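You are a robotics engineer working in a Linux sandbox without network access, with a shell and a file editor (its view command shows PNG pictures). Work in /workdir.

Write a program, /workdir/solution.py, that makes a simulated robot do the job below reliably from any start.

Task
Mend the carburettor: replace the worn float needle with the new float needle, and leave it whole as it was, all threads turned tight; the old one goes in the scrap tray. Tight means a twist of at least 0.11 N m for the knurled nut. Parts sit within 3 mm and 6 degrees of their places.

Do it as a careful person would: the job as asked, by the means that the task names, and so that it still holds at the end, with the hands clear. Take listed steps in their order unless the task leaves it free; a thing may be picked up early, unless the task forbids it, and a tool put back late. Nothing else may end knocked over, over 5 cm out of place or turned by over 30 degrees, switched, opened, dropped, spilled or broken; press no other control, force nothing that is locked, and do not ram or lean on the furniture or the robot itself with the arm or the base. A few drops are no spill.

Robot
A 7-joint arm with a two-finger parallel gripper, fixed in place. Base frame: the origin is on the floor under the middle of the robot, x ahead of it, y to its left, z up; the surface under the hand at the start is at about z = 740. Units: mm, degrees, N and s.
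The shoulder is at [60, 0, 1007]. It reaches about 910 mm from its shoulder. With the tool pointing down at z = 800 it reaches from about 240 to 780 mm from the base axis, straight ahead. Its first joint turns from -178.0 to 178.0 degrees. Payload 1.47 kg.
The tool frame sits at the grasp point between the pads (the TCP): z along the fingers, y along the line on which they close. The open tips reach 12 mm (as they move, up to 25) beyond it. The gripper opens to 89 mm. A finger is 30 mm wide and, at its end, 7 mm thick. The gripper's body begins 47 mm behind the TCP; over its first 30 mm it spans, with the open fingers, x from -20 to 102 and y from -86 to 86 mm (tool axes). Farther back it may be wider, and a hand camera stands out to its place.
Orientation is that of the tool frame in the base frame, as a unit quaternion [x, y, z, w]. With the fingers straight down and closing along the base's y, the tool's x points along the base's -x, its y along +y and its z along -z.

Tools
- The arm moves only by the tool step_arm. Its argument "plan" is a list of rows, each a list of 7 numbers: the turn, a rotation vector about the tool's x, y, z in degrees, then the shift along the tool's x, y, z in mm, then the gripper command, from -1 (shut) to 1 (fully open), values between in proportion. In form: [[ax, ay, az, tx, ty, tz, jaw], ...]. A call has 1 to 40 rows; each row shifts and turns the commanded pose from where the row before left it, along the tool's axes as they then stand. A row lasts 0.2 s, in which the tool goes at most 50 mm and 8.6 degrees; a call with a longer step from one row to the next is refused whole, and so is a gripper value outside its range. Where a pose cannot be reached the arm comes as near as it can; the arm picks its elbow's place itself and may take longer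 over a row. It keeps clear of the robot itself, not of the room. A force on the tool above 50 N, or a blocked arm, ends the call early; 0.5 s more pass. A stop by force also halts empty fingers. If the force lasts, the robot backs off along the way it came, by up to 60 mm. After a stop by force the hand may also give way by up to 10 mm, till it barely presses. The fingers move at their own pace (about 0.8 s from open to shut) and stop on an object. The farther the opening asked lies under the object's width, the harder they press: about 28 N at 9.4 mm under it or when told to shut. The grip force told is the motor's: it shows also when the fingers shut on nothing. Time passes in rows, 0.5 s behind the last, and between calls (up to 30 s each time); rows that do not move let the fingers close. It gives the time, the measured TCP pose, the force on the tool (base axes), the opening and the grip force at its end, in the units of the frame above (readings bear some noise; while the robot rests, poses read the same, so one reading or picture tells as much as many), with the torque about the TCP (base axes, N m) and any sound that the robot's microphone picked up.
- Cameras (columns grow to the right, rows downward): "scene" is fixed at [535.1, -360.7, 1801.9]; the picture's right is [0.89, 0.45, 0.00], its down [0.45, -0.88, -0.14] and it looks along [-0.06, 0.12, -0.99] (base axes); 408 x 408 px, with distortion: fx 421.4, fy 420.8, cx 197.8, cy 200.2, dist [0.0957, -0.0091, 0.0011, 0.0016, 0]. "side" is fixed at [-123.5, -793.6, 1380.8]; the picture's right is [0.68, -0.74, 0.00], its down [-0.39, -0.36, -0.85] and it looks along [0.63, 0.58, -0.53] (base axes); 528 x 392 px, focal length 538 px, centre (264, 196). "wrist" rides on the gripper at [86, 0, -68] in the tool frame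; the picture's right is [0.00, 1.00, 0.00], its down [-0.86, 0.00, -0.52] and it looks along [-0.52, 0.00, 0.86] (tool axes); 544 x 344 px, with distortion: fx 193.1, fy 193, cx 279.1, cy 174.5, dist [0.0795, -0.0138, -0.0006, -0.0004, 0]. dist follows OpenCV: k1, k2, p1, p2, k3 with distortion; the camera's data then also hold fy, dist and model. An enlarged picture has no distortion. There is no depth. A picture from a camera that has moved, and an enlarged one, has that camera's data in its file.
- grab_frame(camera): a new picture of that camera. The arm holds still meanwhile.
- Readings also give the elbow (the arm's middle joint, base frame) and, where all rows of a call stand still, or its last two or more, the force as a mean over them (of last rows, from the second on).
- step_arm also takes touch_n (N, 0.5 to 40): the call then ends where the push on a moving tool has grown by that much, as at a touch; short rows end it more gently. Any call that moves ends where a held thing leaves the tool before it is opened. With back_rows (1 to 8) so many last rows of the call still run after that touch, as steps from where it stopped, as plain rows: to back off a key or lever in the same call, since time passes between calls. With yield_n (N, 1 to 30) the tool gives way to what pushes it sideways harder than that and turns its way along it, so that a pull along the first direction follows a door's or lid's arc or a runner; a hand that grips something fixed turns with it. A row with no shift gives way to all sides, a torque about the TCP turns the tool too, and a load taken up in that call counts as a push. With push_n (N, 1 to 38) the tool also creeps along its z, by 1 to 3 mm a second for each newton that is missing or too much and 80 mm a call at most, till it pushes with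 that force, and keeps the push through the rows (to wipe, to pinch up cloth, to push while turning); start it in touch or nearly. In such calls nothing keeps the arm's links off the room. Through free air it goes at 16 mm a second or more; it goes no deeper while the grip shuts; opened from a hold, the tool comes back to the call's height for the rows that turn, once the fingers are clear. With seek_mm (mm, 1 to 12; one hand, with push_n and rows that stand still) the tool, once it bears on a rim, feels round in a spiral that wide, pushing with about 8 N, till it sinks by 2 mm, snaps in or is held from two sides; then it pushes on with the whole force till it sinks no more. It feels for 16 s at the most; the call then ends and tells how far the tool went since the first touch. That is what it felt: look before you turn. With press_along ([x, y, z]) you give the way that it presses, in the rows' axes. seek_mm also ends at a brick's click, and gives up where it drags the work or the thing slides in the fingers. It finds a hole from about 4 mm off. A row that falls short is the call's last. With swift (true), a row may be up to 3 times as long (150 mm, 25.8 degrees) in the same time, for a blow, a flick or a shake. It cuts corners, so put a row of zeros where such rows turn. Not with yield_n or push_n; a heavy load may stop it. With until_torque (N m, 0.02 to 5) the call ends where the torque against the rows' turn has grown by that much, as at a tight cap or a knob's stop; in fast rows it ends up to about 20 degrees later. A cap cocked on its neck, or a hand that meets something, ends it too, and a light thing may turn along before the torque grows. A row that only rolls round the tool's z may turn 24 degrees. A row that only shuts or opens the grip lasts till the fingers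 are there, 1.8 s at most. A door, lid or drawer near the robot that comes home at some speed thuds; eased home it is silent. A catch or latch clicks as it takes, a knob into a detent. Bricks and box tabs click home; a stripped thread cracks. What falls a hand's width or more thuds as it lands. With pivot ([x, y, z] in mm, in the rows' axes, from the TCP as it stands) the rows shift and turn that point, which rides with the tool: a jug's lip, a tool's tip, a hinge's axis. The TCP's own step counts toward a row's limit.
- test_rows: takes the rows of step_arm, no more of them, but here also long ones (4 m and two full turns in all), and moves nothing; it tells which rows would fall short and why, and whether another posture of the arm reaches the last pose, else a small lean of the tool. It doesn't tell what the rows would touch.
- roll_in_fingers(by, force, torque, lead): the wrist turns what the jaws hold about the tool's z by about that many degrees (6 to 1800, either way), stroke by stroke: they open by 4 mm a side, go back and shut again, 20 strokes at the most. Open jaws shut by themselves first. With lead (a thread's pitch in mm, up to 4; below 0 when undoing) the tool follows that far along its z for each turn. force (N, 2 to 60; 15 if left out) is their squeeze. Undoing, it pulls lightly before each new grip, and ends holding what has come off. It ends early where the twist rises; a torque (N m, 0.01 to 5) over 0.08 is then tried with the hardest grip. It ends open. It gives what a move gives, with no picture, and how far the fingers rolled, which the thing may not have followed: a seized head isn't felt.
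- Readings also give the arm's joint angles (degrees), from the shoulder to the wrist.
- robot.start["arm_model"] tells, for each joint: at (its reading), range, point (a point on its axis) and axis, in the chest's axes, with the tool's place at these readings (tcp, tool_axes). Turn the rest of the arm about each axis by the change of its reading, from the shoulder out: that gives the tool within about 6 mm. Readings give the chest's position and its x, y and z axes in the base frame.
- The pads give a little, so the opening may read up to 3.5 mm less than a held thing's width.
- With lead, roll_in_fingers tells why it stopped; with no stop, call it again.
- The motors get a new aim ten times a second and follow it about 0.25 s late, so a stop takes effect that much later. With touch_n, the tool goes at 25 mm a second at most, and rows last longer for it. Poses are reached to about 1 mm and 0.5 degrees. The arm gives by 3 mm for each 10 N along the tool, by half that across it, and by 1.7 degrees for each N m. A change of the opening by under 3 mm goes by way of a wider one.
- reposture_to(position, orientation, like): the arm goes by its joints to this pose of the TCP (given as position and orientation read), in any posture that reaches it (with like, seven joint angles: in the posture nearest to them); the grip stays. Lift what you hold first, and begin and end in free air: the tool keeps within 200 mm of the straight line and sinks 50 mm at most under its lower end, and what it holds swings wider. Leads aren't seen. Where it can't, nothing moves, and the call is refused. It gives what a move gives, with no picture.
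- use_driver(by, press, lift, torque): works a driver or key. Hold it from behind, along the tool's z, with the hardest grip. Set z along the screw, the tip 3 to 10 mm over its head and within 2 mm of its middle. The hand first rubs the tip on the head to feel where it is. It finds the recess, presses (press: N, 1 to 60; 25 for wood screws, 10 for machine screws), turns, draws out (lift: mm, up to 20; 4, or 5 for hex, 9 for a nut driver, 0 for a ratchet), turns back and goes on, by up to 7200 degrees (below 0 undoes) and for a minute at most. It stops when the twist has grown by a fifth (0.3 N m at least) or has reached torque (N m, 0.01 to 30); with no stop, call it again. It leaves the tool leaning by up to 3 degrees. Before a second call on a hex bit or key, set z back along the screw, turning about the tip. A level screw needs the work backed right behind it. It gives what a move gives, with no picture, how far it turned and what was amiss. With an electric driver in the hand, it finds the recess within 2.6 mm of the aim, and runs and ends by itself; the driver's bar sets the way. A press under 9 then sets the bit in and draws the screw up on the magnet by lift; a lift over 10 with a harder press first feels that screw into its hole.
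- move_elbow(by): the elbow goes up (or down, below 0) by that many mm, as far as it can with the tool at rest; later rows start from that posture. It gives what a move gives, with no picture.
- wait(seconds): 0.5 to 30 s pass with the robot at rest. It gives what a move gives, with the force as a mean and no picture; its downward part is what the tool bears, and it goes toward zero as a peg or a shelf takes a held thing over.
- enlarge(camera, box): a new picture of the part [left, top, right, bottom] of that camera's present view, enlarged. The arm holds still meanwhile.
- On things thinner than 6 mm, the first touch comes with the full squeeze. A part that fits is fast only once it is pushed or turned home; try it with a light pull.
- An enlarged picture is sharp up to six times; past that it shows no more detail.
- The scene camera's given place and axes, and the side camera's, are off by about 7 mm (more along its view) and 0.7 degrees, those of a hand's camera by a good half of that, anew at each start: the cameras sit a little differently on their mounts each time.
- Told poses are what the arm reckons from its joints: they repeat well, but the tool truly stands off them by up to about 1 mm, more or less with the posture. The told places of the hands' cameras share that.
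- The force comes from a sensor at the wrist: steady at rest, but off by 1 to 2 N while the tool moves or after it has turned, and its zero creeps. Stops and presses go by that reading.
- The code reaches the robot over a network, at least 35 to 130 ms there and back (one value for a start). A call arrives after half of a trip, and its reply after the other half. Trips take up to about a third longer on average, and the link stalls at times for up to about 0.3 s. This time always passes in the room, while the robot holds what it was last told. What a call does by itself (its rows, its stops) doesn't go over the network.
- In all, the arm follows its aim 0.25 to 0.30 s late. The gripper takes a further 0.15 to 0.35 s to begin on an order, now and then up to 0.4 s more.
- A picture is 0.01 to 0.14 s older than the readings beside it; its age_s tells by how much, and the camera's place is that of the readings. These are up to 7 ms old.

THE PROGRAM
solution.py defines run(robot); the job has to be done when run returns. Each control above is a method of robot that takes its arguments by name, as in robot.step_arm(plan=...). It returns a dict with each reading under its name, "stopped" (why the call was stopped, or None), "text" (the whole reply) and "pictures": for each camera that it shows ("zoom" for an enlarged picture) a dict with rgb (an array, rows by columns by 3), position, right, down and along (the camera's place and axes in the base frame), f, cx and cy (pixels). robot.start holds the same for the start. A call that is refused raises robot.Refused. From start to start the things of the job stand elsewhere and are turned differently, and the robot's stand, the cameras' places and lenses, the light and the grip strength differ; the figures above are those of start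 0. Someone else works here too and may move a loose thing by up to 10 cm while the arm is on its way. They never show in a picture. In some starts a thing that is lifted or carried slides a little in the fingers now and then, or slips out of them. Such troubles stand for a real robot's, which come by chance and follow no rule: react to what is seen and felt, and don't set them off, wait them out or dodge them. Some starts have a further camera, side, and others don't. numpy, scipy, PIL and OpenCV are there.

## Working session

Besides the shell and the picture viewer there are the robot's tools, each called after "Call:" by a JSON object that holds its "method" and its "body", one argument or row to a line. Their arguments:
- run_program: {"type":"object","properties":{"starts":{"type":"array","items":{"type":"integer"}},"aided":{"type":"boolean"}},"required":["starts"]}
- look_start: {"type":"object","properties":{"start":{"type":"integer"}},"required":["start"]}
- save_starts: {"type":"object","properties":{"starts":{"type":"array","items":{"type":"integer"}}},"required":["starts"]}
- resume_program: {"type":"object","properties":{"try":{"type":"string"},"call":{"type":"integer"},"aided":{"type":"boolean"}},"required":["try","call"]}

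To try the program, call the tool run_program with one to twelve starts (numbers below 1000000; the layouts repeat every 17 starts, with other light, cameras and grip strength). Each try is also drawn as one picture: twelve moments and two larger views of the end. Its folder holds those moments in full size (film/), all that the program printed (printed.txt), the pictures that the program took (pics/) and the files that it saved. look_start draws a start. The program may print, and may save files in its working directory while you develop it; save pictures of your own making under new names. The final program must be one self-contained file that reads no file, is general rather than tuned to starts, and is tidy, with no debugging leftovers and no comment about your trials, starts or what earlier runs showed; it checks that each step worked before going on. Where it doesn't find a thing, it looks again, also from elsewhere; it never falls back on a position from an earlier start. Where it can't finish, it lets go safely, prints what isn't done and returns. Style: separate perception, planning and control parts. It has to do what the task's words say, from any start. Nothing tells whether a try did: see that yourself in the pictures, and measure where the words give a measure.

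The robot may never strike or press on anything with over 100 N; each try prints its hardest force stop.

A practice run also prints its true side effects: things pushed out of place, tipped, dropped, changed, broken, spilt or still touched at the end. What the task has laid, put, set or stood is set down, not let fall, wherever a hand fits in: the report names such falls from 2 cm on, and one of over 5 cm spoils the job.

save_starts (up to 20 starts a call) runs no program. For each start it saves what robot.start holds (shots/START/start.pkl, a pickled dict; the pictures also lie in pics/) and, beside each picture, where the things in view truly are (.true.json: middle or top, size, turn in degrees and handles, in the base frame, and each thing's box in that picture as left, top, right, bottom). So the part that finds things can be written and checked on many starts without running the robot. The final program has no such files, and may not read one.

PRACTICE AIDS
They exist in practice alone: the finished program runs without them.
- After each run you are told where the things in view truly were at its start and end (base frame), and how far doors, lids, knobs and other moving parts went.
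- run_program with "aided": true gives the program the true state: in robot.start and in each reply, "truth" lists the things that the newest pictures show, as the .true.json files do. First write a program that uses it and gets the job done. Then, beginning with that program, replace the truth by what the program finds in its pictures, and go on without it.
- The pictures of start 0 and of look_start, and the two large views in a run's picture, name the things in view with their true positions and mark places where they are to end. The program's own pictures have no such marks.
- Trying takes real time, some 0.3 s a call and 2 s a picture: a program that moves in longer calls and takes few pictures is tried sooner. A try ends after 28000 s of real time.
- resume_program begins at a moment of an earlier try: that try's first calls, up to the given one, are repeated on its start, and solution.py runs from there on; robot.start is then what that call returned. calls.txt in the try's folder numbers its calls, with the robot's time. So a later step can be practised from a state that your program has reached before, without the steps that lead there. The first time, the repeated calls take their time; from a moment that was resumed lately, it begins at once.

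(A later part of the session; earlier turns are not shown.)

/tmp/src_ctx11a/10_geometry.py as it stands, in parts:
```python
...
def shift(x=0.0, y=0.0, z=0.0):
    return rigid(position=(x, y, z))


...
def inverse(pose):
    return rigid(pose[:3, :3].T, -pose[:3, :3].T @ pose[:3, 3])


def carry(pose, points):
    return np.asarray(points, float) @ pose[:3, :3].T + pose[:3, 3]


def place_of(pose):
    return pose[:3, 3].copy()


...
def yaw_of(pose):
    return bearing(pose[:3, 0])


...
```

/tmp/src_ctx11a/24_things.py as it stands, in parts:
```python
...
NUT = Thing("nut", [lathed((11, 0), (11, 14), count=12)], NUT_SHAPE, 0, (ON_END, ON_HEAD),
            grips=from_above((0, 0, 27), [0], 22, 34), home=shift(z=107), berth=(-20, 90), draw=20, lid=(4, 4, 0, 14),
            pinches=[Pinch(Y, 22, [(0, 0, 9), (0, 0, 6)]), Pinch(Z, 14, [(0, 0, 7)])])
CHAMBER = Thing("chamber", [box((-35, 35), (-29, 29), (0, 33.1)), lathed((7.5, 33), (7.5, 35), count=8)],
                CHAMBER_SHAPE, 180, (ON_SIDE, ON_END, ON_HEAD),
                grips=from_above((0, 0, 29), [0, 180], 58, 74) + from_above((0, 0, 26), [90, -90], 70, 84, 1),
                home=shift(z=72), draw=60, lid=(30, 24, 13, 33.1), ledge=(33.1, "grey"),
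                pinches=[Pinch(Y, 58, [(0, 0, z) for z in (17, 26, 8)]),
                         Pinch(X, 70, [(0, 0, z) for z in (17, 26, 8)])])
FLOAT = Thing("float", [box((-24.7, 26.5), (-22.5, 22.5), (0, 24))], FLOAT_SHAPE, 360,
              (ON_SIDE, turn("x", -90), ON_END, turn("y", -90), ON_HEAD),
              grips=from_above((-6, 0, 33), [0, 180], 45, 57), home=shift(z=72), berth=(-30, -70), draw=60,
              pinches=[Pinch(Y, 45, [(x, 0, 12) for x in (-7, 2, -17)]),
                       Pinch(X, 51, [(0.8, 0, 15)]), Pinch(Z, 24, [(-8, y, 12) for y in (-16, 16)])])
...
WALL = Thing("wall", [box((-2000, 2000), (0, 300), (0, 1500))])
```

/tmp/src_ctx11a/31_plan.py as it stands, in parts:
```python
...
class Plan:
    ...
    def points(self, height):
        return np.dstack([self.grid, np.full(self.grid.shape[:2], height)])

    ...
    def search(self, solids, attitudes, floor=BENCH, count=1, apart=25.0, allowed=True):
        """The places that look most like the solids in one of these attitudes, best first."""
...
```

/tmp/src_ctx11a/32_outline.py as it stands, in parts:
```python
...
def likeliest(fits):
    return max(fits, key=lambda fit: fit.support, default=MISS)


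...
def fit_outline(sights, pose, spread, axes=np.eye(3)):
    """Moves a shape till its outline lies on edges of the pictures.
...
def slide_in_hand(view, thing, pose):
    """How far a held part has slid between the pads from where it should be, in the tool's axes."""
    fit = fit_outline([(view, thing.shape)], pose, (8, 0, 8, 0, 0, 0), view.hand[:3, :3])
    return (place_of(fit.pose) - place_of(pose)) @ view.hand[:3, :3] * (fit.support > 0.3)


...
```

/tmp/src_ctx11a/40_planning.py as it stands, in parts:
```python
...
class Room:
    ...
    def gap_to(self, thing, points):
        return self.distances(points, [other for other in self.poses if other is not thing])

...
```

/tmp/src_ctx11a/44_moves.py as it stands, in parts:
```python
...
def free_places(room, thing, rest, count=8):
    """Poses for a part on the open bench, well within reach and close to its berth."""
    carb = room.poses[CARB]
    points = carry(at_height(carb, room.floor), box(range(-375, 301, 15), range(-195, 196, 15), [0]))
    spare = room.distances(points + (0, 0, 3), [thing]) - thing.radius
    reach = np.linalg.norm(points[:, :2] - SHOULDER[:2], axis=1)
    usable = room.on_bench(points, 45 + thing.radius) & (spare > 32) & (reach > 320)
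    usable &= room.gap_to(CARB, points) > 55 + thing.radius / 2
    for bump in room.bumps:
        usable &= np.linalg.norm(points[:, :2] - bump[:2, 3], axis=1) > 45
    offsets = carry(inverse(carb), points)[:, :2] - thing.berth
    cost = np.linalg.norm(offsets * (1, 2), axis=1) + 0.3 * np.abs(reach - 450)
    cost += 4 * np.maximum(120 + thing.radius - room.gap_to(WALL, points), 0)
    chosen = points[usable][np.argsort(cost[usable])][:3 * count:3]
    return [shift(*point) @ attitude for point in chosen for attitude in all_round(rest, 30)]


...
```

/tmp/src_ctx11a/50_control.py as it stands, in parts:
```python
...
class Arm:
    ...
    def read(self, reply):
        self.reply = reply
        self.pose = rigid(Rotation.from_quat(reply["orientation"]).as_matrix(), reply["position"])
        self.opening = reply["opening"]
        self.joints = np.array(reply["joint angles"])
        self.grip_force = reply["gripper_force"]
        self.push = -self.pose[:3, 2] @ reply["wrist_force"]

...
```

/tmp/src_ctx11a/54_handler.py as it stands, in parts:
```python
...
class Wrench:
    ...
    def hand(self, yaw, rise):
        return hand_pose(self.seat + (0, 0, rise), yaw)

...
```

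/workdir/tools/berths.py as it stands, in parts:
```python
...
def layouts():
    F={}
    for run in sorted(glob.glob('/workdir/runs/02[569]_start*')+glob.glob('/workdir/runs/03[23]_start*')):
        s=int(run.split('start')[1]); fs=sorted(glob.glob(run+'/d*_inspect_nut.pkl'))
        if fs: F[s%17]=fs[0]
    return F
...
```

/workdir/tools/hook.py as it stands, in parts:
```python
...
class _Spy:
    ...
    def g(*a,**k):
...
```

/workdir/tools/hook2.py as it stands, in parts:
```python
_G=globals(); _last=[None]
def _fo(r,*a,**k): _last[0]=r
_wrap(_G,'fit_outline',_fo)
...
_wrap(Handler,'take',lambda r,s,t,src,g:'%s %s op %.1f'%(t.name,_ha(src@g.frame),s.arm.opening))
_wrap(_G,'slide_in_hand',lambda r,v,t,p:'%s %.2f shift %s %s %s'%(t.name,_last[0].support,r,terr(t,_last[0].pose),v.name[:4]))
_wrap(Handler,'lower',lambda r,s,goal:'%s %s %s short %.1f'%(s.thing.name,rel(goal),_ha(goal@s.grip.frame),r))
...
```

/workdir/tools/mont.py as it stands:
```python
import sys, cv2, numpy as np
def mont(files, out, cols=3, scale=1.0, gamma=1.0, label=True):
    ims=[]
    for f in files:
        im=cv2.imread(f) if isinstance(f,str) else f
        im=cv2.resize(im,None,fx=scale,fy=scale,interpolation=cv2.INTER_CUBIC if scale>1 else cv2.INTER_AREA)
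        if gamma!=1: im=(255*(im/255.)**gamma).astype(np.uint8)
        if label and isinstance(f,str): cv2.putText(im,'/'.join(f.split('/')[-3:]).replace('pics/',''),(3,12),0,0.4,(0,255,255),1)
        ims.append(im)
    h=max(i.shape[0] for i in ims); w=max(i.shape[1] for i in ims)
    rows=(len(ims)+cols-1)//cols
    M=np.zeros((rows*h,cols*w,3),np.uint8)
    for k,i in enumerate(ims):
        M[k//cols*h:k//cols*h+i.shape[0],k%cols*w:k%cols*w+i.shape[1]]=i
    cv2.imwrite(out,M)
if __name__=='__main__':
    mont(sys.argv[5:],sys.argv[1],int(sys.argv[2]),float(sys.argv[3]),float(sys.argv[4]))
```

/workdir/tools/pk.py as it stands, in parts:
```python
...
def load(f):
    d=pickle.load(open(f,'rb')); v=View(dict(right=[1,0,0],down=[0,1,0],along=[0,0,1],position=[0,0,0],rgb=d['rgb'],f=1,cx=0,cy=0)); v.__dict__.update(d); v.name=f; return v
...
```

View /tmp/a.png

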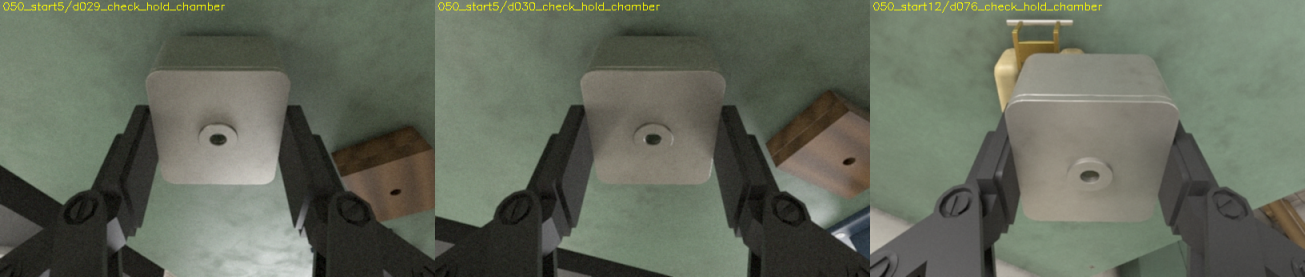

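```bash
cd /workdir; cat > /tmp/s1.py <<'E'
import sys; sys.path.insert(0,'/workdir/tools')
from pk import *
import re
from multiprocessing import Pool
cv2.setNumThreads(1)
def do(f):
    v=load(f); th={'chamber':CHAMBER,'float':FLOAT,'nut':NUT}[f.split('_')[-1][:-4]]
    if v.hand[2,2]>-0.99: return None
    gs=[g for g in th.grips if abs(g.width-v.opening)<3]
    if not gs: return None
    res=[]
    for z in (0,14):
        best=max(((fit_outline([(v,th.shape)],v.hand@shift(z=z)@inverse(g.frame),(8,0,8,0,0,0),v.hand[:3,:3]),g) for g in gs[:1+(th is FLOAT)]),key=lambda a:a[0].support)
        res.append((best[0].support,((place_of(best[0].pose)-place_of(v.hand@inverse(best[1].frame)))@v.hand[:3,:3]).round(1)))
    return res[1][0]-res[0][0],f[14:],res
if __name__=='__main__':
    fs=[f for f in sorted(glob.glob('/workdir/runs/0[345]*/d*_check_hold_*.pkl')) if 'needle' not in f and int(f[14:17])>=36]
    with Pool(2) as p: R=sorted(filter(None,p.map(do,fs)),key=lambda r:r[0])
    print(len(R)); R=[r for r in R if np.linalg.norm(r[2][0][1]-r[2][1][1])>2.5]; print(len(R))
    for r in R[-16:]: print('%.2f %s %.2f %s %.2f %s'%(r[0],r[1],*r[2][0],*r[2][1]))
E
time OMP_NUM_THREADS=1 python3 /tmp/s1.py
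```

```text
783
248
0.01 041_start12/d044_check_hold_chamber.pkl 0.34 [ 4.7 -0.  11.7] 0.34 [ 1.3 -0.  20.3]
0.01 039_start200/d113_check_hold_chamber.pkl 0.24 [-4.2  0.  -4.4] 0.25 [ 2.8  0.  17.4]
0.01 039_start200/d111_check_hold_chamber.pkl 0.24 [-4.1 -0.  -4.6] 0.25 [ 2.9  0.  17.3]
0.01 039_start200/d106_check_hold_chamber.pkl 0.24 [-4.1 -0.  -4.6] 0.25 [ 2.9 -0.  17.1]
0.01 039_start200/d109_check_hold_chamber.pkl 0.24 [-4.2 -0.  -4.5] 0.26 [ 2.7 -0.  17.5]
0.02 039_start200/d114_check_hold_chamber.pkl 0.24 [-4.7  0.  -3.8] 0.25 [ 3.  -0.  17.1]
0.02 039_start200/d105_check_hold_chamber.pkl 0.24 [-4.4  0.  -4.2] 0.26 [ 1.2 -0.  19.7]
0.02 039_start200/d107_check_hold_chamber.pkl 0.24 [-4.6 -0.  -3.9] 0.26 [ 1.2  0.  19.6]
0.03 039_start200/d108_check_hold_chamber.pkl 0.25 [-4.4 -0.  -4.1] 0.27 [-2.3 -0.  25.5]
0.03 039_start200/d110_check_hold_chamber.pkl 0.24 [-6.2 -0.  -1. ] 0.27 [-1.9 -0.  24.6]
0.03 039_start200/d104_check_hold_chamber.pkl 0.23 [-6.3 -0.  -0.6] 0.27 [ 0.5  0.  20.7]
0.04 039_start200/d112_check_hold_chamber.pkl 0.23 [-5.8 -0.  -1.6] 0.27 [-2.1 -0.  25. ]
0.13 048_start5/d031_check_hold_chamber.pkl 0.30 [-4.7 -0.  -2.4] 0.43 [ 2.3 -0.  19.2]
0.14 048_start5/d030_check_hold_chamber.pkl 0.30 [-4.8 -0.  -2.3] 0.43 [ 1.9 -0.  19.5]
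0.18 050_start5/d030_check_hold_chamber.pkl 0.29 [-5.7  0.  -3.3] 0.48 [ 0.6 -0.  19.5]
0.20 050_start5/d029_check_hold_chamber.pkl 0.29 [-6.9 -0.  -1.5] 0.48 [ 0.8  0.  19.3]
real	0m52.715s
user	1m38.088s
sys	0m3.189s
```

```bash
cd /workdir; cat runs/0[34]*/said.txt | grep -oE "slide_in_hand [a-z]+ 0\.(2[89]|3[0-9]) shift \[[^]]*\]" | sort | awk '{$1="";print}' | tr -s ' ' | tr '\n' ';' | cut -c1-1500; python3 - <<'E'
p='src/32_outline.py'; s=open(p).read()
s=s.replace('''    fit = fit_outline([(view, thing.shape)], pose, (8, 0, 8, 0, 0, 0), view.hand[:3, :3])
    return (place_of(fit.pose) - place_of(pose)) @ view.hand[:3, :3] * (fit.support > 0.3)
''','''    axes = view.hand[:3, :3]
    fit = likeliest(fit_outline([(view, thing.shape)], shift(*depth * axes[:, 2]) @ pose, (8, 0, 8, 0, 0, 0), axes)
                    for depth in (0, 14))
    return (place_of(fit.pose) - place_of(pose)) @ axes * (fit.support > 0.35)
''')
open(p,'w').write(s)
p='src/44_moves.py'; s=open(p).read()
s=s.replace('''    for bump in room.bumps:
        usable &= np.linalg.norm(points[:, :2] - bump[:2, 3], axis=1) > 45
''','')
s=s.replace('''    cost += 4 * np.maximum(120 + thing.radius - room.gap_to(WALL, points), 0)
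''','''    cost += 4 * np.maximum(120 + thing.radius - room.gap_to(WALL, points), 0)
    for bump in room.bumps:
        cost += 20 * np.maximum(50 + 2 * thing.radius - np.linalg.norm(points[:, :2] - bump[:2, 3], axis=1), 0)
''')
open(p,'w').write(s)
E
tools/dev.sh; sed -i "s/_wrap(_G,'slide_in_hand',lambda r,v,t,p:'%s %.2f shift %s %s %s'%(t.name,_last\[0\].support,r,terr(t,_last\[0\].pose),v.name\[:4\]))/_wrap(_G,'slide_in_hand',lambda r,v,t,p:'%s %.2f shift %s %s'%(t.name,max(f.support for f in _last[:2]),r,v.name[:4]))/; s/^def _fo(r,\*a,\*\*k): _last\[0\]=r/def _fo(r,*a,**k): _last[:]=[r,_last[0]]/" tools/hook2.py; tools/dev.sh; grep -n "_fo\|slide_in" tools/hook2.py
```

```text
 chamber 0.29 shift [-0. 0. -0.]; chamber 0.30 shift [ 8.9 -0. 11. ]; chamber 0.30 shift [-0. -0. 0.]; chamber 0.30 shift [-4.5 0. -2.7]; chamber 0.32 shift [-3.8 -0. 3.6]; chamber 0.33 shift [ 4.3 -0. 4.1]; chamber 0.33 shift [-1.6 0. -1. ]; chamber 0.35 shift [ 6.2 -0. -2.5]; chamber 0.39 shift [ 0.2 -0. 0.1]; chamber 0.39 shift [ 0.2 -0. -8.4]; chamber 0.39 shift [ 0.4 -0. -0. ]; chamber 0.39 shift [ 0.4 -0. -0. ]; chamber 0.39 shift [ 1.9 -0. 0.3]; chamber 0.39 shift [0.2 0. 0.1]; chamber 0.39 shift [0.3 0. 0.1]; chamber 0.39 shift [0.3 0. 0.1]; chamber 0.39 shift [0.3 0. 0.2]; chamber 0.39 shift [0.3 0. 1.4]; float 0.34 shift [ 5.3 -0. -0.4]; float 0.34 shift [ 7.2 0. -2.1]; float 0.34 shift [-0.4 0. 1.1]; float 0.34 shift [-4.2 0. 1.2]; float 0.35 shift [0.1 0. 0. ]; float 0.36 shift [ 0.5 0. -0.7]; float 0.36 shift [ 0.5 -0. 0.7]; float 0.36 shift [-0.8 0. 0.5]; float 0.37 shift [-0.5 -0. 0.7]; float 0.37 shift [-0.7 -0. 1.3]; float 0.37 shift [-0.7 -0. 1.6]; float 0.37 shift [-0.7 -0. 6.8]; float 0.37 shift [-0.8 -0. -0.5]; float 0.37 shift [-6.4 0. 3.7]; float 0.37 shift [0.1 0. 1.7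]; float 0.38 shift [-0.1 -0. 0.6]; float 0.38 shift [-0.3 -0. -0.6]; float 0.38 shift [-0.4 -0. 1.6]; float 0.38 shift [-0.6 0. 0.7]; float 0.38 shift [-1. 0. 1.4]; float 0.38 shift [-1.3 0. 1. ]; float 0.38 shift [-1.3 0. 1.7]; float 0.39 shift [-0.2 0. 1. ]; float 0.39 shift [-0.6 0. 0.7]; float 0.39 shift [-0.7 -0. 0.6]; float 0.39 shift [-0.8 0. 0.8]; float 0.39 shift [-0.9 -0. 1.1]; 
2:def _fo(r,*a,**k): _last[:]=[r,_last[0]]
3:_wrap(_G,'fit_outline',_fo)
19:_wrap(_G,'slide_in_hand',lambda r,v,t,p:'%s %.2f shift %s %s'%(t.name,max(f.support for f in _last[:2]),r,v.name[:4]))
```

Call:
{"method": "run_program", "body": {
  "starts": [266,274,275,276,277,278,279,280,281,282,283,284]
}}

```text
start 266: the program ran to its end; ended at 639 s after 333 calls; force stops 0; side effects: none; picture: runs/051_start266/film.png
truly, at the start (base frame, mm): new float needle middle [430.0, -86.0, 750.0], turned -33.0 degrees; float chamber middle [455.0, -235.0, 829.0], turned -90.0 degrees; knurled nut middle [455.0, -235.0, 854.0], turned -90.0 degrees; carb scrap top [425.0, -435.0, 744.0], turned -90.0 degrees; needle block middle [505.0, -65.0, 750.0], turned -90.0 degrees
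truly, at the end (base frame, mm): float chamber middle [455.0, -235.0, 829.0], turned -90.0 degrees; knurled nut middle [455.0, -235.0, 854.0], turned -151.0 degrees; worn float needle middle [427.0, -435.0, 754.0], turned -120.0 degrees; carb scrap top [425.0, -435.0, 744.0], turned -90.0 degrees; needle block middle [505.0, -65.0, 750.0], turned -90.0 degrees; scrap tray middle [425.0, -435.0, 752.0], turned -90.0 degrees; carburettor leaflet middle [594.0, -567.0, 873.0], turned -89.0 degrees
[333 t639] END cpu 33 j3max 66 j7max 152

start 274: the program ran to its end; ended at 797 s after 422 calls; force stops 0; side effects: none; picture: runs/051_start274/film.png
truly, at the start (base frame, mm): new float needle middle [459.0, 144.0, 743.0], turned 106.0 degrees; float chamber middle [455.0, -85.0, 829.0], turned -90.0 degrees; knurled nut middle [455.0, -85.0, 854.0], turned -90.0 degrees; carb scrap top [425.0, -285.0, 744.0], turned -90.0 degrees; scrap tray middle [425.0, -285.0, 752.0], turned -90.0 degrees; carburettor leaflet middle [596.0, -387.0, 873.0], turned -91.0 degrees
truly, at the end (base frame, mm): new float needle middle [455.0, -101.0, 822.0], turned 45.0 degrees; float chamber middle [455.0, -85.0, 829.0], turned -90.0 degrees; knurled nut middle [455.0, -85.0, 854.0], turned -136.0 degrees; worn float needle middle [427.0, -285.0, 754.0], turned -120.0 degrees; carb scrap top [425.0, -285.0, 744.0], turned -90.0 degrees; needle block middle [505.0, 85.0, 750.0], turned -90.0 degrees; scrap tray middle [425.0, -285.0, 752.0], turned -90.0 degrees; carburettor leaflet middle [596.0, -387.0, 873.0], turned -91.0 degrees
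[263 t497] step_arm STOPPED: stopped in row 11: the held thing left the tool; the commanded pose is now the measured one
Trying again: the arm stopped: stopped in row 11: the held thing left the tool; the commanded pose is now the measured one.
Trying again: the fingers have not closed on the chamber.
[422 t797] END cpu 51 j3max 53 j7max 163

start 275: the program ran to its end; ended at 652 s after 324 calls; force stops 0; side effects: none; picture: runs/051_start275/film.png
truly, at the start (base frame, mm): new float needle middle [472.0, 432.0, 750.0], turned -162.0 degrees; float chamber middle [523.0, 191.0, 829.0], turned -45.0 degrees; knurled nut middle [523.0, 191.0, 854.0], turned -45.0 degrees; carb scrap top [578.0, 289.0, 744.0], turned 62.0 degrees
truly, at the end (base frame, mm): float chamber middle [524.0, 191.0, 829.0], turned -45.0 degrees; knurled nut middle [523.0, 191.0, 854.0], turned -57.0 degrees; worn float needle middle [577.0, 289.0, 754.0], turned -88.0 degrees; carb scrap top [578.0, 289.0, 744.0], turned 62.0 degrees; scrap tray middle [578.0, 289.0, 752.0], turned 62.0 degrees; needle block middle [438.0, 346.0, 750.0], turned -45.0 degrees; carburettor leaflet middle [804.0, -32.0, 873.0], turned -62.0 degrees
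[324 t652] END cpu 33 j3max 45 j7max 144

start 276: the program ran to its end; ended at 720 s after 361 calls; force stops 0; side effects: none; picture: runs/051_start276/film.png
truly, at the start (base frame, mm): new float needle middle [414.0, -184.0, 743.0], turned -89.0 degrees; float chamber middle [455.0, -85.0, 829.0], turned -90.0 degrees; knurled nut middle [455.0, -85.0, 854.0], turned -90.0 degrees; carb scrap top [425.0, -285.0, 744.0], turned -90.0 degrees; needle block middle [505.0, 85.0, 750.0], turned -90.0 degrees; scrap tray middle [425.0, -285.0, 752.0], turned -90.0 degrees
truly, at the end (base frame, mm): new float needle middle [455.0, -101.0, 822.0], turned -42.0 degrees; float chamber middle [455.0, -85.0, 829.0], turned -90.0 degrees; knurled nut middle [455.0, -85.0, 854.0], turned -116.0 degrees; worn float needle middle [426.0, -284.0, 754.0], turned -120.0 degrees; carb scrap top [425.0, -285.0, 744.0], turned -90.0 degrees; needle block middle [505.0, 85.0, 750.0], turned -90.0 degrees; scrap tray middle [425.0, -285.0, 752.0], turned -90.0 degrees; carburettor leaflet middle [591.0, -412.0, 873.0], turned -89.0 degrees
[361 t720] END cpu 35 j3max 57 j7max 154

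start 277: the program ran to its end; ended at 935 s after 477 calls; force stops 0; side effects: none; picture: runs/051_start277/film.png
truly, at the start (base frame, mm): float chamber middle [405.0, -185.0, 829.0], turned -90.0 degrees; knurled nut middle [405.0, -185.0, 854.0], turned -90.0 degrees; carb scrap top [375.0, -385.0, 744.0], turned -90.0 degrees; needle block middle [455.0, -15.0, 750.0], turned -90.0 degrees
truly, at the end (base frame, mm): float chamber middle [405.0, -185.0, 829.0], turned -90.0 degrees; knurled nut middle [405.0, -185.0, 854.0], turned -153.0 degrees; worn float needle middle [377.0, -384.0, 754.0], turned -120.0 degrees; carb scrap top [375.0, -385.0, 744.0], turned -90.0 degrees; needle block middle [455.0, -15.0, 750.0], turned -90.0 degrees; scrap tray middle [375.0, -385.0, 752.0], turned -90.0 degrees; carburettor leaflet middle [541.0, -518.0, 873.0], turned -90.0 degrees
[196 t382] step_arm STOPPED: stopped in row 1: the held thing left the tool; the commanded pose is now the measured one
Trying again: the arm stopped: stopped in row 1: the held thing left the tool; the commanded pose is now the measured one.
[208 t407] step_arm STOPPED: stopped in row 13: the held thing left the tool; the commanded pose is now the measured one
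Trying again: the arm stopped: stopped in row 13: the held thing left the tool; the commanded pose is now the measured one.
Trying again: the fingers have not closed on the chamber.
[477 t935] END cpu 46 j3max 57 j7max 154

start 278: the program ran to its end; ended at 618 s after 321 calls; force stops 0; side effects: none; picture: runs/051_start278/film.png
truly, at the start (base frame, mm): float chamber middle [488.0, 297.0, 829.0], turned -45.0 degrees; knurled nut middle [488.0, 297.0, 854.0], turned -45.0 degrees; carb scrap top [608.0, 134.0, 744.0], turned -45.0 degrees; needle block middle [403.0, 453.0, 750.0], turned -45.0 degrees
truly, at the end (base frame, mm): float chamber middle [488.0, 297.0, 829.0], turned -45.0 degrees; knurled nut middle [488.0, 297.0, 854.0], turned -78.0 degrees; worn float needle middle [611.0, 136.0, 754.0], turned -75.0 degrees; carb scrap top [608.0, 134.0, 744.0], turned -45.0 degrees; needle block middle [403.0, 453.0, 750.0], turned -45.0 degrees; scrap tray middle [608.0, 134.0, 752.0], turned -45.0 degrees; carburettor leaflet middle [822.0, 152.0, 873.0], turned -45.0 degrees
[321 t618] END cpu 31 j3max 43 j7max 122

start 279: the program ran to its end; ended at 653 s after 345 calls; force stops 0; side effects: none; picture: runs/051_start279/film.png
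truly, at the start (base frame, mm): new float needle middle [499.0, 173.0, 750.0], turned -126.0 degrees; float chamber middle [453.0, 262.0, 829.0], turned -45.0 degrees; knurled nut middle [453.0, 262.0, 854.0], turned -45.0 degrees; carb scrap top [516.0, 362.0, 744.0], turned -138.0 degrees; carburettor leaflet middle [729.0, 145.0, 873.0], turned -46.0 degrees
truly, at the end (base frame, mm): float chamber middle [453.0, 262.0, 829.0], turned -45.0 degrees; knurled nut middle [453.0, 262.0, 854.0], turned -36.0 degrees; worn float needle middle [506.0, 352.0, 754.0], turned 42.0 degrees; carb scrap top [516.0, 362.0, 744.0], turned -138.0 degrees; scrap tray middle [516.0, 362.0, 752.0], turned -138.0 degrees; carburettor leaflet middle [729.0, 145.0, 873.0], turned -46.0 degrees
[345 t653] END cpu 31 j3max 38 j7max 162

start 280: the program ran to its end; ended at 651 s after 341 calls; force stops 0; side effects: none; picture: runs/051_start280/film.png
truly, at the start (base frame, mm): new float needle middle [403.0, 307.0, 750.0], turned -21.0 degrees; float chamber middle [488.0, 297.0, 829.0], turned -45.0 degrees; knurled nut middle [488.0, 297.0, 854.0], turned -45.0 degrees; carb scrap top [552.0, 380.0, 744.0], turned -149.0 degrees; carburettor leaflet middle [710.0, 112.0, 873.0], turned -63.0 degrees
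truly, at the end (base frame, mm): new float needle middle [499.0, 286.0, 822.0], turned 98.0 degrees; float chamber middle [488.0, 297.0, 829.0], turned -45.0 degrees; knurled nut middle [488.0, 297.0, 854.0], turned -27.0 degrees; worn float needle middle [553.0, 382.0, 754.0], turned 31.0 degrees; carb scrap top [552.0, 380.0, 744.0], turned -149.0 degrees; scrap tray middle [552.0, 380.0, 752.0], turned -149.0 degrees; carburettor leaflet middle [710.0, 112.0, 873.0], turned -63.0 degrees; needle block middle [403.0, 453.0, 750.0], turned -45.0 degrees
[341 t651] END cpu 33 j3max 56 j7max 157

start 281: the program ran to its end; ended at 698 s after 363 calls; force stops 0; side effects: none; picture: runs/051_start281/film.png
truly, at the start (base frame, mm): new float needle middle [443.0, 18.0, 750.0], turned -99.0 degrees; float chamber middle [405.0, -235.0, 829.0], turned -90.0 degrees; knurled nut middle [405.0, -235.0, 854.0], turned -90.0 degrees; carb scrap top [375.0, -435.0, 744.0], turned -90.0 degrees; scrap tray middle [375.0, -435.0, 752.0], turned -90.0 degrees; needle block middle [455.0, -65.0, 750.0], turned -90.0 degrees; carburettor leaflet middle [549.0, -580.0, 873.0], turned -90.0 degrees
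truly, at the end (base frame, mm): float chamber middle [405.0, -235.0, 829.0], turned -90.0 degrees; knurled nut middle [405.0, -235.0, 854.0], turned -135.0 degrees; worn float needle middle [376.0, -436.0, 754.0], turned -120.0 degrees; carb scrap top [375.0, -435.0, 744.0], turned -90.0 degrees; needle block middle [455.0, -65.0, 750.0], turned -90.0 degrees; scrap tray middle [375.0, -435.0, 752.0], turned -90.0 degrees; carburettor leaflet middle [549.0, -580.0, 873.0], turned -90.0 degrees
[250 t479] step_arm STOPPED: stopped in row 7: the held thing left the tool; the commanded pose is now the measured one
Trying again: the arm stopped: stopped in row 7: the held thing left the tool; the commanded pose is now the measured one.
[363 t698] END cpu 35 j3max 73 j7max 129

start 282: the program ran to its end; ended at 944 s after 496 calls; force stops 0; side effects: none; picture: runs/051_start282/film.png
truly, at the start (base frame, mm): new float needle middle [100.0, 562.0, 743.0], turned -105.0 degrees; float chamber middle [185.0, 505.0, 829.0], turned 0.0 degrees; knurled nut middle [185.0, 505.0, 854.0], turned 0.0 degrees; carb scrap top [385.0, 475.0, 744.0], turned 0.0 degrees; scrap tray middle [385.0, 475.0, 752.0], turned 0.0 degrees; carburettor leaflet middle [530.0, 648.0, 873.0], turned 0.0 degrees
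truly, at the end (base frame, mm): float chamber middle [186.0, 505.0, 829.0], turned 0.0 degrees; knurled nut middle [185.0, 505.0, 854.0], turned 143.0 degrees; worn float needle middle [387.0, 477.0, 754.0], turned 0.0 degrees; carb scrap top [385.0, 475.0, 744.0], turned 0.0 degrees; needle block middle [15.0, 555.0, 750.0], turned 0.0 degrees; scrap tray middle [385.0, 475.0, 752.0], turned 0.0 degrees; carburettor leaflet middle [530.0, 648.0, 873.0], turned 0.0 degrees
[314 t619] step_arm STOPPED: stopped in row 7: the held thing left the tool; the commanded pose is now the measured one
Trying again: the arm stopped: stopped in row 7: the held thing left the tool; the commanded pose is now the measured one.
[365 t704] step_arm STOPPED: stopped in row 8: the held thing left the tool; the commanded pose is now the measured one
Trying again: the arm stopped: stopped in row 8: the held thing left the tool; the commanded pose is now the measured one.
[496 t944] END cpu 51 j3max 40 j7max 146

start 283: the program ran to its end; ended at 644 s after 333 calls; force stops 0; side effects: none; picture: runs/051_start283/film.png
truly, at the start (base frame, mm): float chamber middle [455.0, -235.0, 829.0], turned -90.0 degrees; knurled nut middle [455.0, -235.0, 854.0], turned -90.0 degrees; carb scrap top [425.0, -435.0, 744.0], turned -90.0 degrees; scrap tray middle [425.0, -435.0, 752.0], turned -90.0 degrees
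truly, at the end (base frame, mm): float chamber middle [455.0, -235.0, 829.0], turned -90.0 degrees; knurled nut middle [455.0, -235.0, 854.0], turned -151.0 degrees; worn float needle middle [426.0, -434.0, 754.0], turned -119.0 degrees; carb scrap top [425.0, -435.0, 744.0], turned -90.0 degrees; needle block middle [505.0, -65.0, 750.0], turned -90.0 degrees; scrap tray middle [425.0, -435.0, 752.0], turned -90.0 degrees; carburettor leaflet middle [594.0, -567.0, 873.0], turned -89.0 degrees
[333 t644] END cpu 32 j3max 82 j7max 136

start 284: the program ran to its end; ended at 675 s after 348 calls; force stops 0; side effects: none; picture: runs/051_start284/film.png
truly, at the start (base frame, mm): float chamber middle [156.0, -488.0, 829.0], turned -135.0 degrees; knurled nut middle [156.0, -488.0, 854.0], turned -135.0 degrees; carb scrap top [-7.0, -608.0, 744.0], turned -135.0 degrees; needle block middle [311.0, -403.0, 750.0], turned -135.0 degrees
truly, at the end (base frame, mm): float chamber middle [156.0, -488.0, 829.0], turned -136.0 degrees; knurled nut middle [156.0, -488.0, 854.0], turned 11.0 degrees; worn float needle middle [-5.0, -609.0, 754.0], turned -165.0 degrees; carb scrap top [-7.0, -608.0, 744.0], turned -135.0 degrees; needle block middle [311.0, -403.0, 750.0], turned -135.0 degrees; scrap tray middle [-7.0, -608.0, 752.0], turned -135.0 degrees; carburettor leaflet middle [-3.0, -826.0, 873.0], turned -135.0 degrees
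[348 t675] END cpu 34 j3max 53 j7max 156
```

```bash
cd /workdir; cp -r src /tmp/src_ctx11b; python3 tools/rep.py 051 | sed 's/26:spot | //; s/| END.*//'; for s in 274 277; do grep -B4 -A8 "not closed on" runs/051_start$s/said.txt | cut -c1-140; echo; done
```

```text
== 266 L11 333 t639 
== 274 L2 422 t797 | new needle up0.00 | 263:!try_travel: row 11: held thing left tool | c.10 | 269:askew float 0.31 [ 9.3  2.  75.5] y90 up0.99  plausible [0,  | 283:spot | 311:!take:fingers have not closed on chamber 
== 275 L3 324 t652 | c.45 
== 276 L4 361 t720 | new needle up0.00 
== 277 L5 477 t935 | 196:!try_travel: row 1: held thing left tool | 208:!try_travel: row 13: held thing left tool | r.00 | 228:spot | new needle up0.00 | 240:!take:fingers have not closed on chamber | new needle up0.00 | c.47 
== 278 L6 321 t618 
== 279 L7 345 t653 
== 280 L8 341 t651 
== 281 L9 363 t698 | 250:!try_travel: row 7: held thing left tool 
== 282 L10 496 t944 | new needle up0.00 | 314:!try_travel: row 7: held thing left tool | r.16 | 334:spot | 365:!try_travel: row 8: held thing left tool | r.00 | 385:spot | 424:short nut 11.5 
== 283 L11 333 t644 
== 284 L12 348 t675 | r.47 | tip_astray 1.27 
[294 t547] slide_in_hand float 0.37 shift [-1.7  0.   1.2] d076
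[297 t554] lower float [ 0.  0. 72.] y-0 up1.00 yaw -180 tilt 0 short 1.0
[303 t563] confirm float 0.52 [ 0.4 -0.5 71.4] y1 up1.00  d077
[307 t572] recognise chamber 0.65 [-300.2  -13.7    0.2] y150 up1.00  true tilt None next 0.52/-1 d079
[311 t580] RAISE in take Mishap('the fingers have not closed on the chamber')
[313 t582] recover done
[317 t588] recognise chamber 0.62 [-371.5   16.9    0.3] y163 up1.00  true tilt None next 0.48/-1 d081
[321 t595] recognise chamber 0.64 [-371.4   17.2    0.2] y163 up1.00  true tilt None next 0.50/-1 d083
[325 t603] confirm float 0.51 [ 0.4 -0.2 71.9] y1 up1.00  d085
[330 t616] take chamber yaw 163 tilt 0 op 58.1
[332 t620] slide_in_hand chamber 0.51 shift [-1.   0.   1.3] d087
[335 t627] lower chamber [ 0.  0. 72.] y-0 up1.00 yaw -180 tilt 0 short 1.1
[341 t636] confirm chamber 0.59 [ 0.4 -0.2 72.2] y-0 up1.00  d088

[218 t423] note_loose_furniture scrap tray [196.4 -28.5   0.6] y180 needle block [-170.6   51.2    0.6] y-180
[228 t428] spot new needle 0.58 [-141.4   98.2    4.1] y60 up0.00 | 0.45 [116.9 219.5   0.6] y90 up1.00 | 0.45 [-253.1   86.3    0.6] y90 up
[232 t441] recognise new needle 0.59 [-139.9   97.2    3.9] y71 up0.00  true tilt None next 0.34/0 d065
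[236 t449] recognise chamber 0.63 [-299.9  -16.     0.2] y150 up1.00  true tilt None next 0.51/-1 d067
[240 t460] RAISE in take Mishap('the fingers have not closed on the chamber')
[242 t462] recover done
[246 t468] recognise chamber 0.61 [-349.2   15.9    0.4] y152 up1.00  true tilt None next 0.49/-1 d069
[250 t475] recognise chamber 0.63 [-349.2   16.     0.2] y153 up1.00  true tilt None next 0.50/-1 d071
[255 t486] take chamber yaw 153 tilt 0 op 58.0
[259 t492] slide_in_hand chamber 0.54 shift [-1.3 -0.   8.4] d073
[263 t501] lower chamber [ 0.  0. 72.] y-0 up1.00 yaw -180 tilt 0 short -0.7
[271 t512] confirm chamber 0.57 [ 0.7 -0.1 72.1] y-0 up1.00  d074
[275 t520] recognise new needle 0.59 [-139.8   97.3    3.9] y71 up0.00  true tilt None next 0.43/0 d076
```

```bash
cd /workdir; python3 - <<'E'
p='src/32_outline.py'; s=open(p).read()
s=s.replace('''    fit = likeliest(fit_outline([(view, thing.shape)], shift(*depth * axes[:, 2]) @ pose, (8, 0, 8, 0, 0, 0), axes)
                    for depth in (0, 14))
    return (place_of(fit.pose) - place_of(pose)) @ axes * (fit.support > 0.35)
''','''    near, far = (fit_outline([(view, thing.shape)], shift(*depth * axes[:, 2]) @ pose, (8, 0, 8, 0, 0, 0), axes)
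                 for depth in (0, 14))
    fit = far if far.support > near.support + 0.07 else near
    return (place_of(fit.pose) - place_of(pose)) @ axes * (fit.support > 0.3)
''')
open(p,'w').write(s)
E
grep -B14 "do_up done" runs/051_start283/log.txt | sed -E 's/ j\[.*\] / /; s/step_arm //' | cut -c1-210; python3 - <<'E'
import glob,re,numpy as np
T=[]
for f in glob.glob('/workdir/runs/0[45]*/log.txt'):
    L=open(f).read().splitlines()
    for i,l in enumerate(L):
        if 'do_up done' in l:
            ls=[x for x in L[i-14:i] if 'roll<do_up' in x]
            t=[abs(eval(re.search(r'T(\[.*?\])',x).group(1))[2]) for x in ls[-2:]]
            T.append(t)
T=np.array(T); print(len(T),np.percentile(T,(0,5,50,95,100),axis=0))
E
```

```text
315 t616 step<set_opening<regrip<do_up n1 {} p[ 455.1 -234.2  875.3] a[-120.2   -0.1] F[ 0.2  0.2 -0.5] T[-0.03, 0.03, 0.0] op34.0 g0 
316 t619 step<follow<roll<regrip n11 {} p[ 454.3 -234.5  875.1] a[59.7  0.1] F[ 0.  -0.1  0. ] T[0.02, 0.0, -0.02] op34.0 g0 
317 t620 step<set_opening<squeeze<regrip n1 {} p[ 454.9 -234.5  875.1] a[59.7  0. ] F[-0.1 -0.2  0.3] T[0.02, -0.1, 0.01] op21.6 g24 
318 t622 step<follow<roll<do_up n11 {'until_torque': 0.09} p[ 455.1 -234.2  875.1] a[54.3  0. ] F[0.8 0.9 0.5] T[0.03, 0.05, -0.05] op21.6 g24 stopped in row 3: the torque grew by the amount asked; the commande
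319 t624 step<set_opening<regrip<do_up n1 {} p[ 454.9 -234.4  875. ] a[54.3  0. ] F[-0.2  0.1  0.2] T[-0.03, -0.01, 0.0] op34.0 g0 
320 t625 step<follow<roll<regrip n3 {} p[ 454.6 -234.6  873.9] a[59.1 -0. ] F[0.1 0.1 0.1] T[-0.03, 0.02, 0.0] op34.0 g0 
321 t626 step<set_opening<squeeze<regrip n1 {} p[ 454.8 -234.7  873.9] a[59. -0.] F[ 0.8 -0.6  0. ] T[-0.02, -0.02, 0.02] op21.9 g24 
322 t629 step<follow<roll<do_up n11 {} p[ 454.6 -234.7  873.8] a[29.5  0. ] F[-0.1  0.1  0.3] T[-0.08, -0.02, 0.15] op21.9 g24 
323 t630 step<set_opening<regrip<do_up n1 {} p[ 454.5 -234.7  873.8] a[29.  0.] F[-0.1  0.   0.1] T[0.0, -0.01, 0.0] op34.0 g0 
324 t632 step<follow<roll<regrip n3 {} p[ 454.3 -235.   873.6] a[59.1 -0. ] F[ 0.   0.1 -0.2] T[-0.02, 0.02, 0.02] op34.0 g0 
325 t633 step<set_opening<squeeze<regrip n1 {} p[ 454.6 -235.   873.9] a[59.1  0. ] F[0.2 0.2 0.2] T[0.0, 0.06, 0.0] op21.6 g24 
326 t634 step<follow<roll<do_up n11 {'until_torque': 0.125} p[ 454.6 -235.   873.9] a[58.7  0. ] F[0.3 0.  0. ] T[-0.02, -0.03, -0.1] op21.6 g24 stopped in row 3: the torque grew by the amount asked; the comman
327 t635 step<set_opening<release<do_up n1 {} p[ 454.6 -235.   873.9] a[58.7  0. ] F[-0.2  0.3  0. ] T[-0.04, -0.02, -0.01] op34.0 g0 
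328 t636 step<follow<back_off<release n3 {} p[ 454.4 -235.   904. ] a[58.7  0. ] F[-0.1 -0.1  0. ] T[0.01, -0.02, -0.01] op34.0 g0 
   # do_up done range 180
59 [[0.03  0.   ]
 [0.069 0.068]
 [0.12  0.13 ]
 [0.202 0.171]
 [0.24  0.19 ]]
```

```bash
cd /workdir; ls -la tools | awk '{print $5,$9}' | tr '\n' ';'; ls shots | tr '\n' ' '; python3 - <<'E'
import sys; sys.path.insert(0,'/workdir/tools')
from pk import *
import re
seen={}
for f in sorted(glob.glob('/workdir/runs/04[69]*/d007_note_loose_furniture.pkl'))+sorted(glob.glob('/workdir/runs/04[03]*/d007_note_loose_furniture.pkl')):
    s=int(re.search(r'start(\d+)',f).group(1))%17
    if s in seen: continue
    g=sorted(glob.glob(f[:f.rindex('/')]+'/d*_inspect_nut.pkl'))
    if not g: continue
    v=load(g[0]); P=v.poses; C=P['carburettor']; I=inverse(C)
    def r(n): 
        if n not in P: return '-'
        q=I@P[n]; return '%4.0f %4.0f y%4.0f'%(*q[:2,3],yaw_of(q))
    seen[s]='%2d yaw %4.0f base %4.0f %4.0f | tray %s | leaflet %s | needle %s | wall %s'%(s,yaw_of(C),*carry(I,(0,0,0))[:2],r('scrap tray'),r('leaflet'),r('new needle'),r('wall')[5:9])
print(); print('\n'.join(seen[k] for k in sorted(seen)))
E
```

```text
 ;4096 .;4096 ..;2683 ba.py;755 berths.py;828 carries.py;171 dev.sh;4995 devlib.py;1374 drop.py;729 drops.py;440 ed.py;152 exp.sh;4153 hook.py;2701 hook2.py;497 lst.py;1634 mc.py;2902 mc2.py;66 mk.sh;890 mont.py;1675 ndrop.py;1021 orth.py;1166 perch.py;1416 pk.py;1473 plane.py;1123 plate.py;2012 rep.py;663 rooms.py;1180 slips.py;735 t1.py;920 t10.py;1449 t11.py;260 t12.py;474 t13.py;835 t14.py;615 t15.py;1817 t16.py;1196 t17.py;952 t18.py;608 t19.py;1330 t2.py;954 t20.py;716 t21.py;1121 t22.py;1020 t23.py;1150 t24.py;961 t25.py;2712 t26.py;1970 t27.py;721 t28.py;3041 t29.py;1327 t3.py;1524 t30.py;980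 t31.py;652 t32.py;1045 t33.py;783 t4.py;1462 t5.py;1527 t6.py;2256 t7.py;3839 t8.py;658 t9.py;964 t_kin.py;976 tumble.py;0 1 10 11 12 13 14 15 16 2 243 3 4 5 6 7 8 9 
 0 yaw  -90 base -135 -455 | tray   24   92 y 179 | leaflet  330  130 y 177 | needle -240   95 y  89 | wall  233
 1 yaw  -45 base  -84 -555 | tray  195  -30 y 179 | leaflet  354  126 y-180 | needle -150  -30 y  46 | wall  236
 2 yaw  -90 base  -86 -455 | tray  196  -30 y 180 | leaflet  300  142 y 180 | needle -150  -30 y  89 | wall  235
 3 yaw  -45 base -234 -504 | tray  -31  107 y 107 | leaflet  355   38 y 162 | needle -207  134 y  44 | wall  241
 4 yaw  -90 base  -86 -455 | tray  198  -31 y 179 | leaflet  327  133 y 180 | needle -150  -29 y  88 | wall  234
 5 yaw  -90 base -185 -406 | tray  197  -33 y 180 | leaflet  335  132 y-180 | needle -167  135 y  87 | wall  231
 6 yaw  -45 base -137 -554 | tray  197  -28 y 179 | leaflet  337  134 y 180 | needle   12  -85 y  46 | wall  240
 7 yaw  -45 base -136 -505 | tray  -25  112 y  87 | leaflet  279  114 y 180 | needle   96  -30 y  44 | wall  234
 8 yaw  -45 base -136 -554 | tray  -13  104 y  76 | leaflet  287   26 y 162 | needle  -67  -53 y  44 | wall  238
 9 yaw  -90 base -236 -405 | tray  197  -31 y 179 | leaflet  344  141 y 180 | needle -253   38 y  89 | wall  236
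10 yaw   -0 base -184 -506 | tray  196  -28 y  -0 | leaflet  344  144 y   0 | needle  -76   55 y 165 | wall  239
11 yaw  -90 base -236 -454 | tray  195  -32 y 179 | leaflet  333  134 y 180 | needle -149  -25 y  89 | wall  234
12 yaw -135 base -236 -454 | tray  195  -30 y 179 | leaflet  352  125 y 180 | needle  -73  -44 y 136 | wall  239
13 yaw  -45 base  -87 -554 | tray  201  -37 y 180 | leaflet  351  140 y 180 | needle   66  -26 y 102 | wall  234
14 yaw  -45 base  -86 -504 | tray  197  -31 y 179 | leaflet  340  133 y 180 | needle -149  -30 y  46 | wall  234
15 yaw  -90 base -186 -405 | tray  193  -29 y 179 | leaflet  314  135 y 177 | needle -255  -15 y  88 | wall  240
16 yaw  -45 base -186 -605 | tray    6  110 y  99 | leaflet  335  118 y 174 | needle -159  -44 y  44 | wall  239
```

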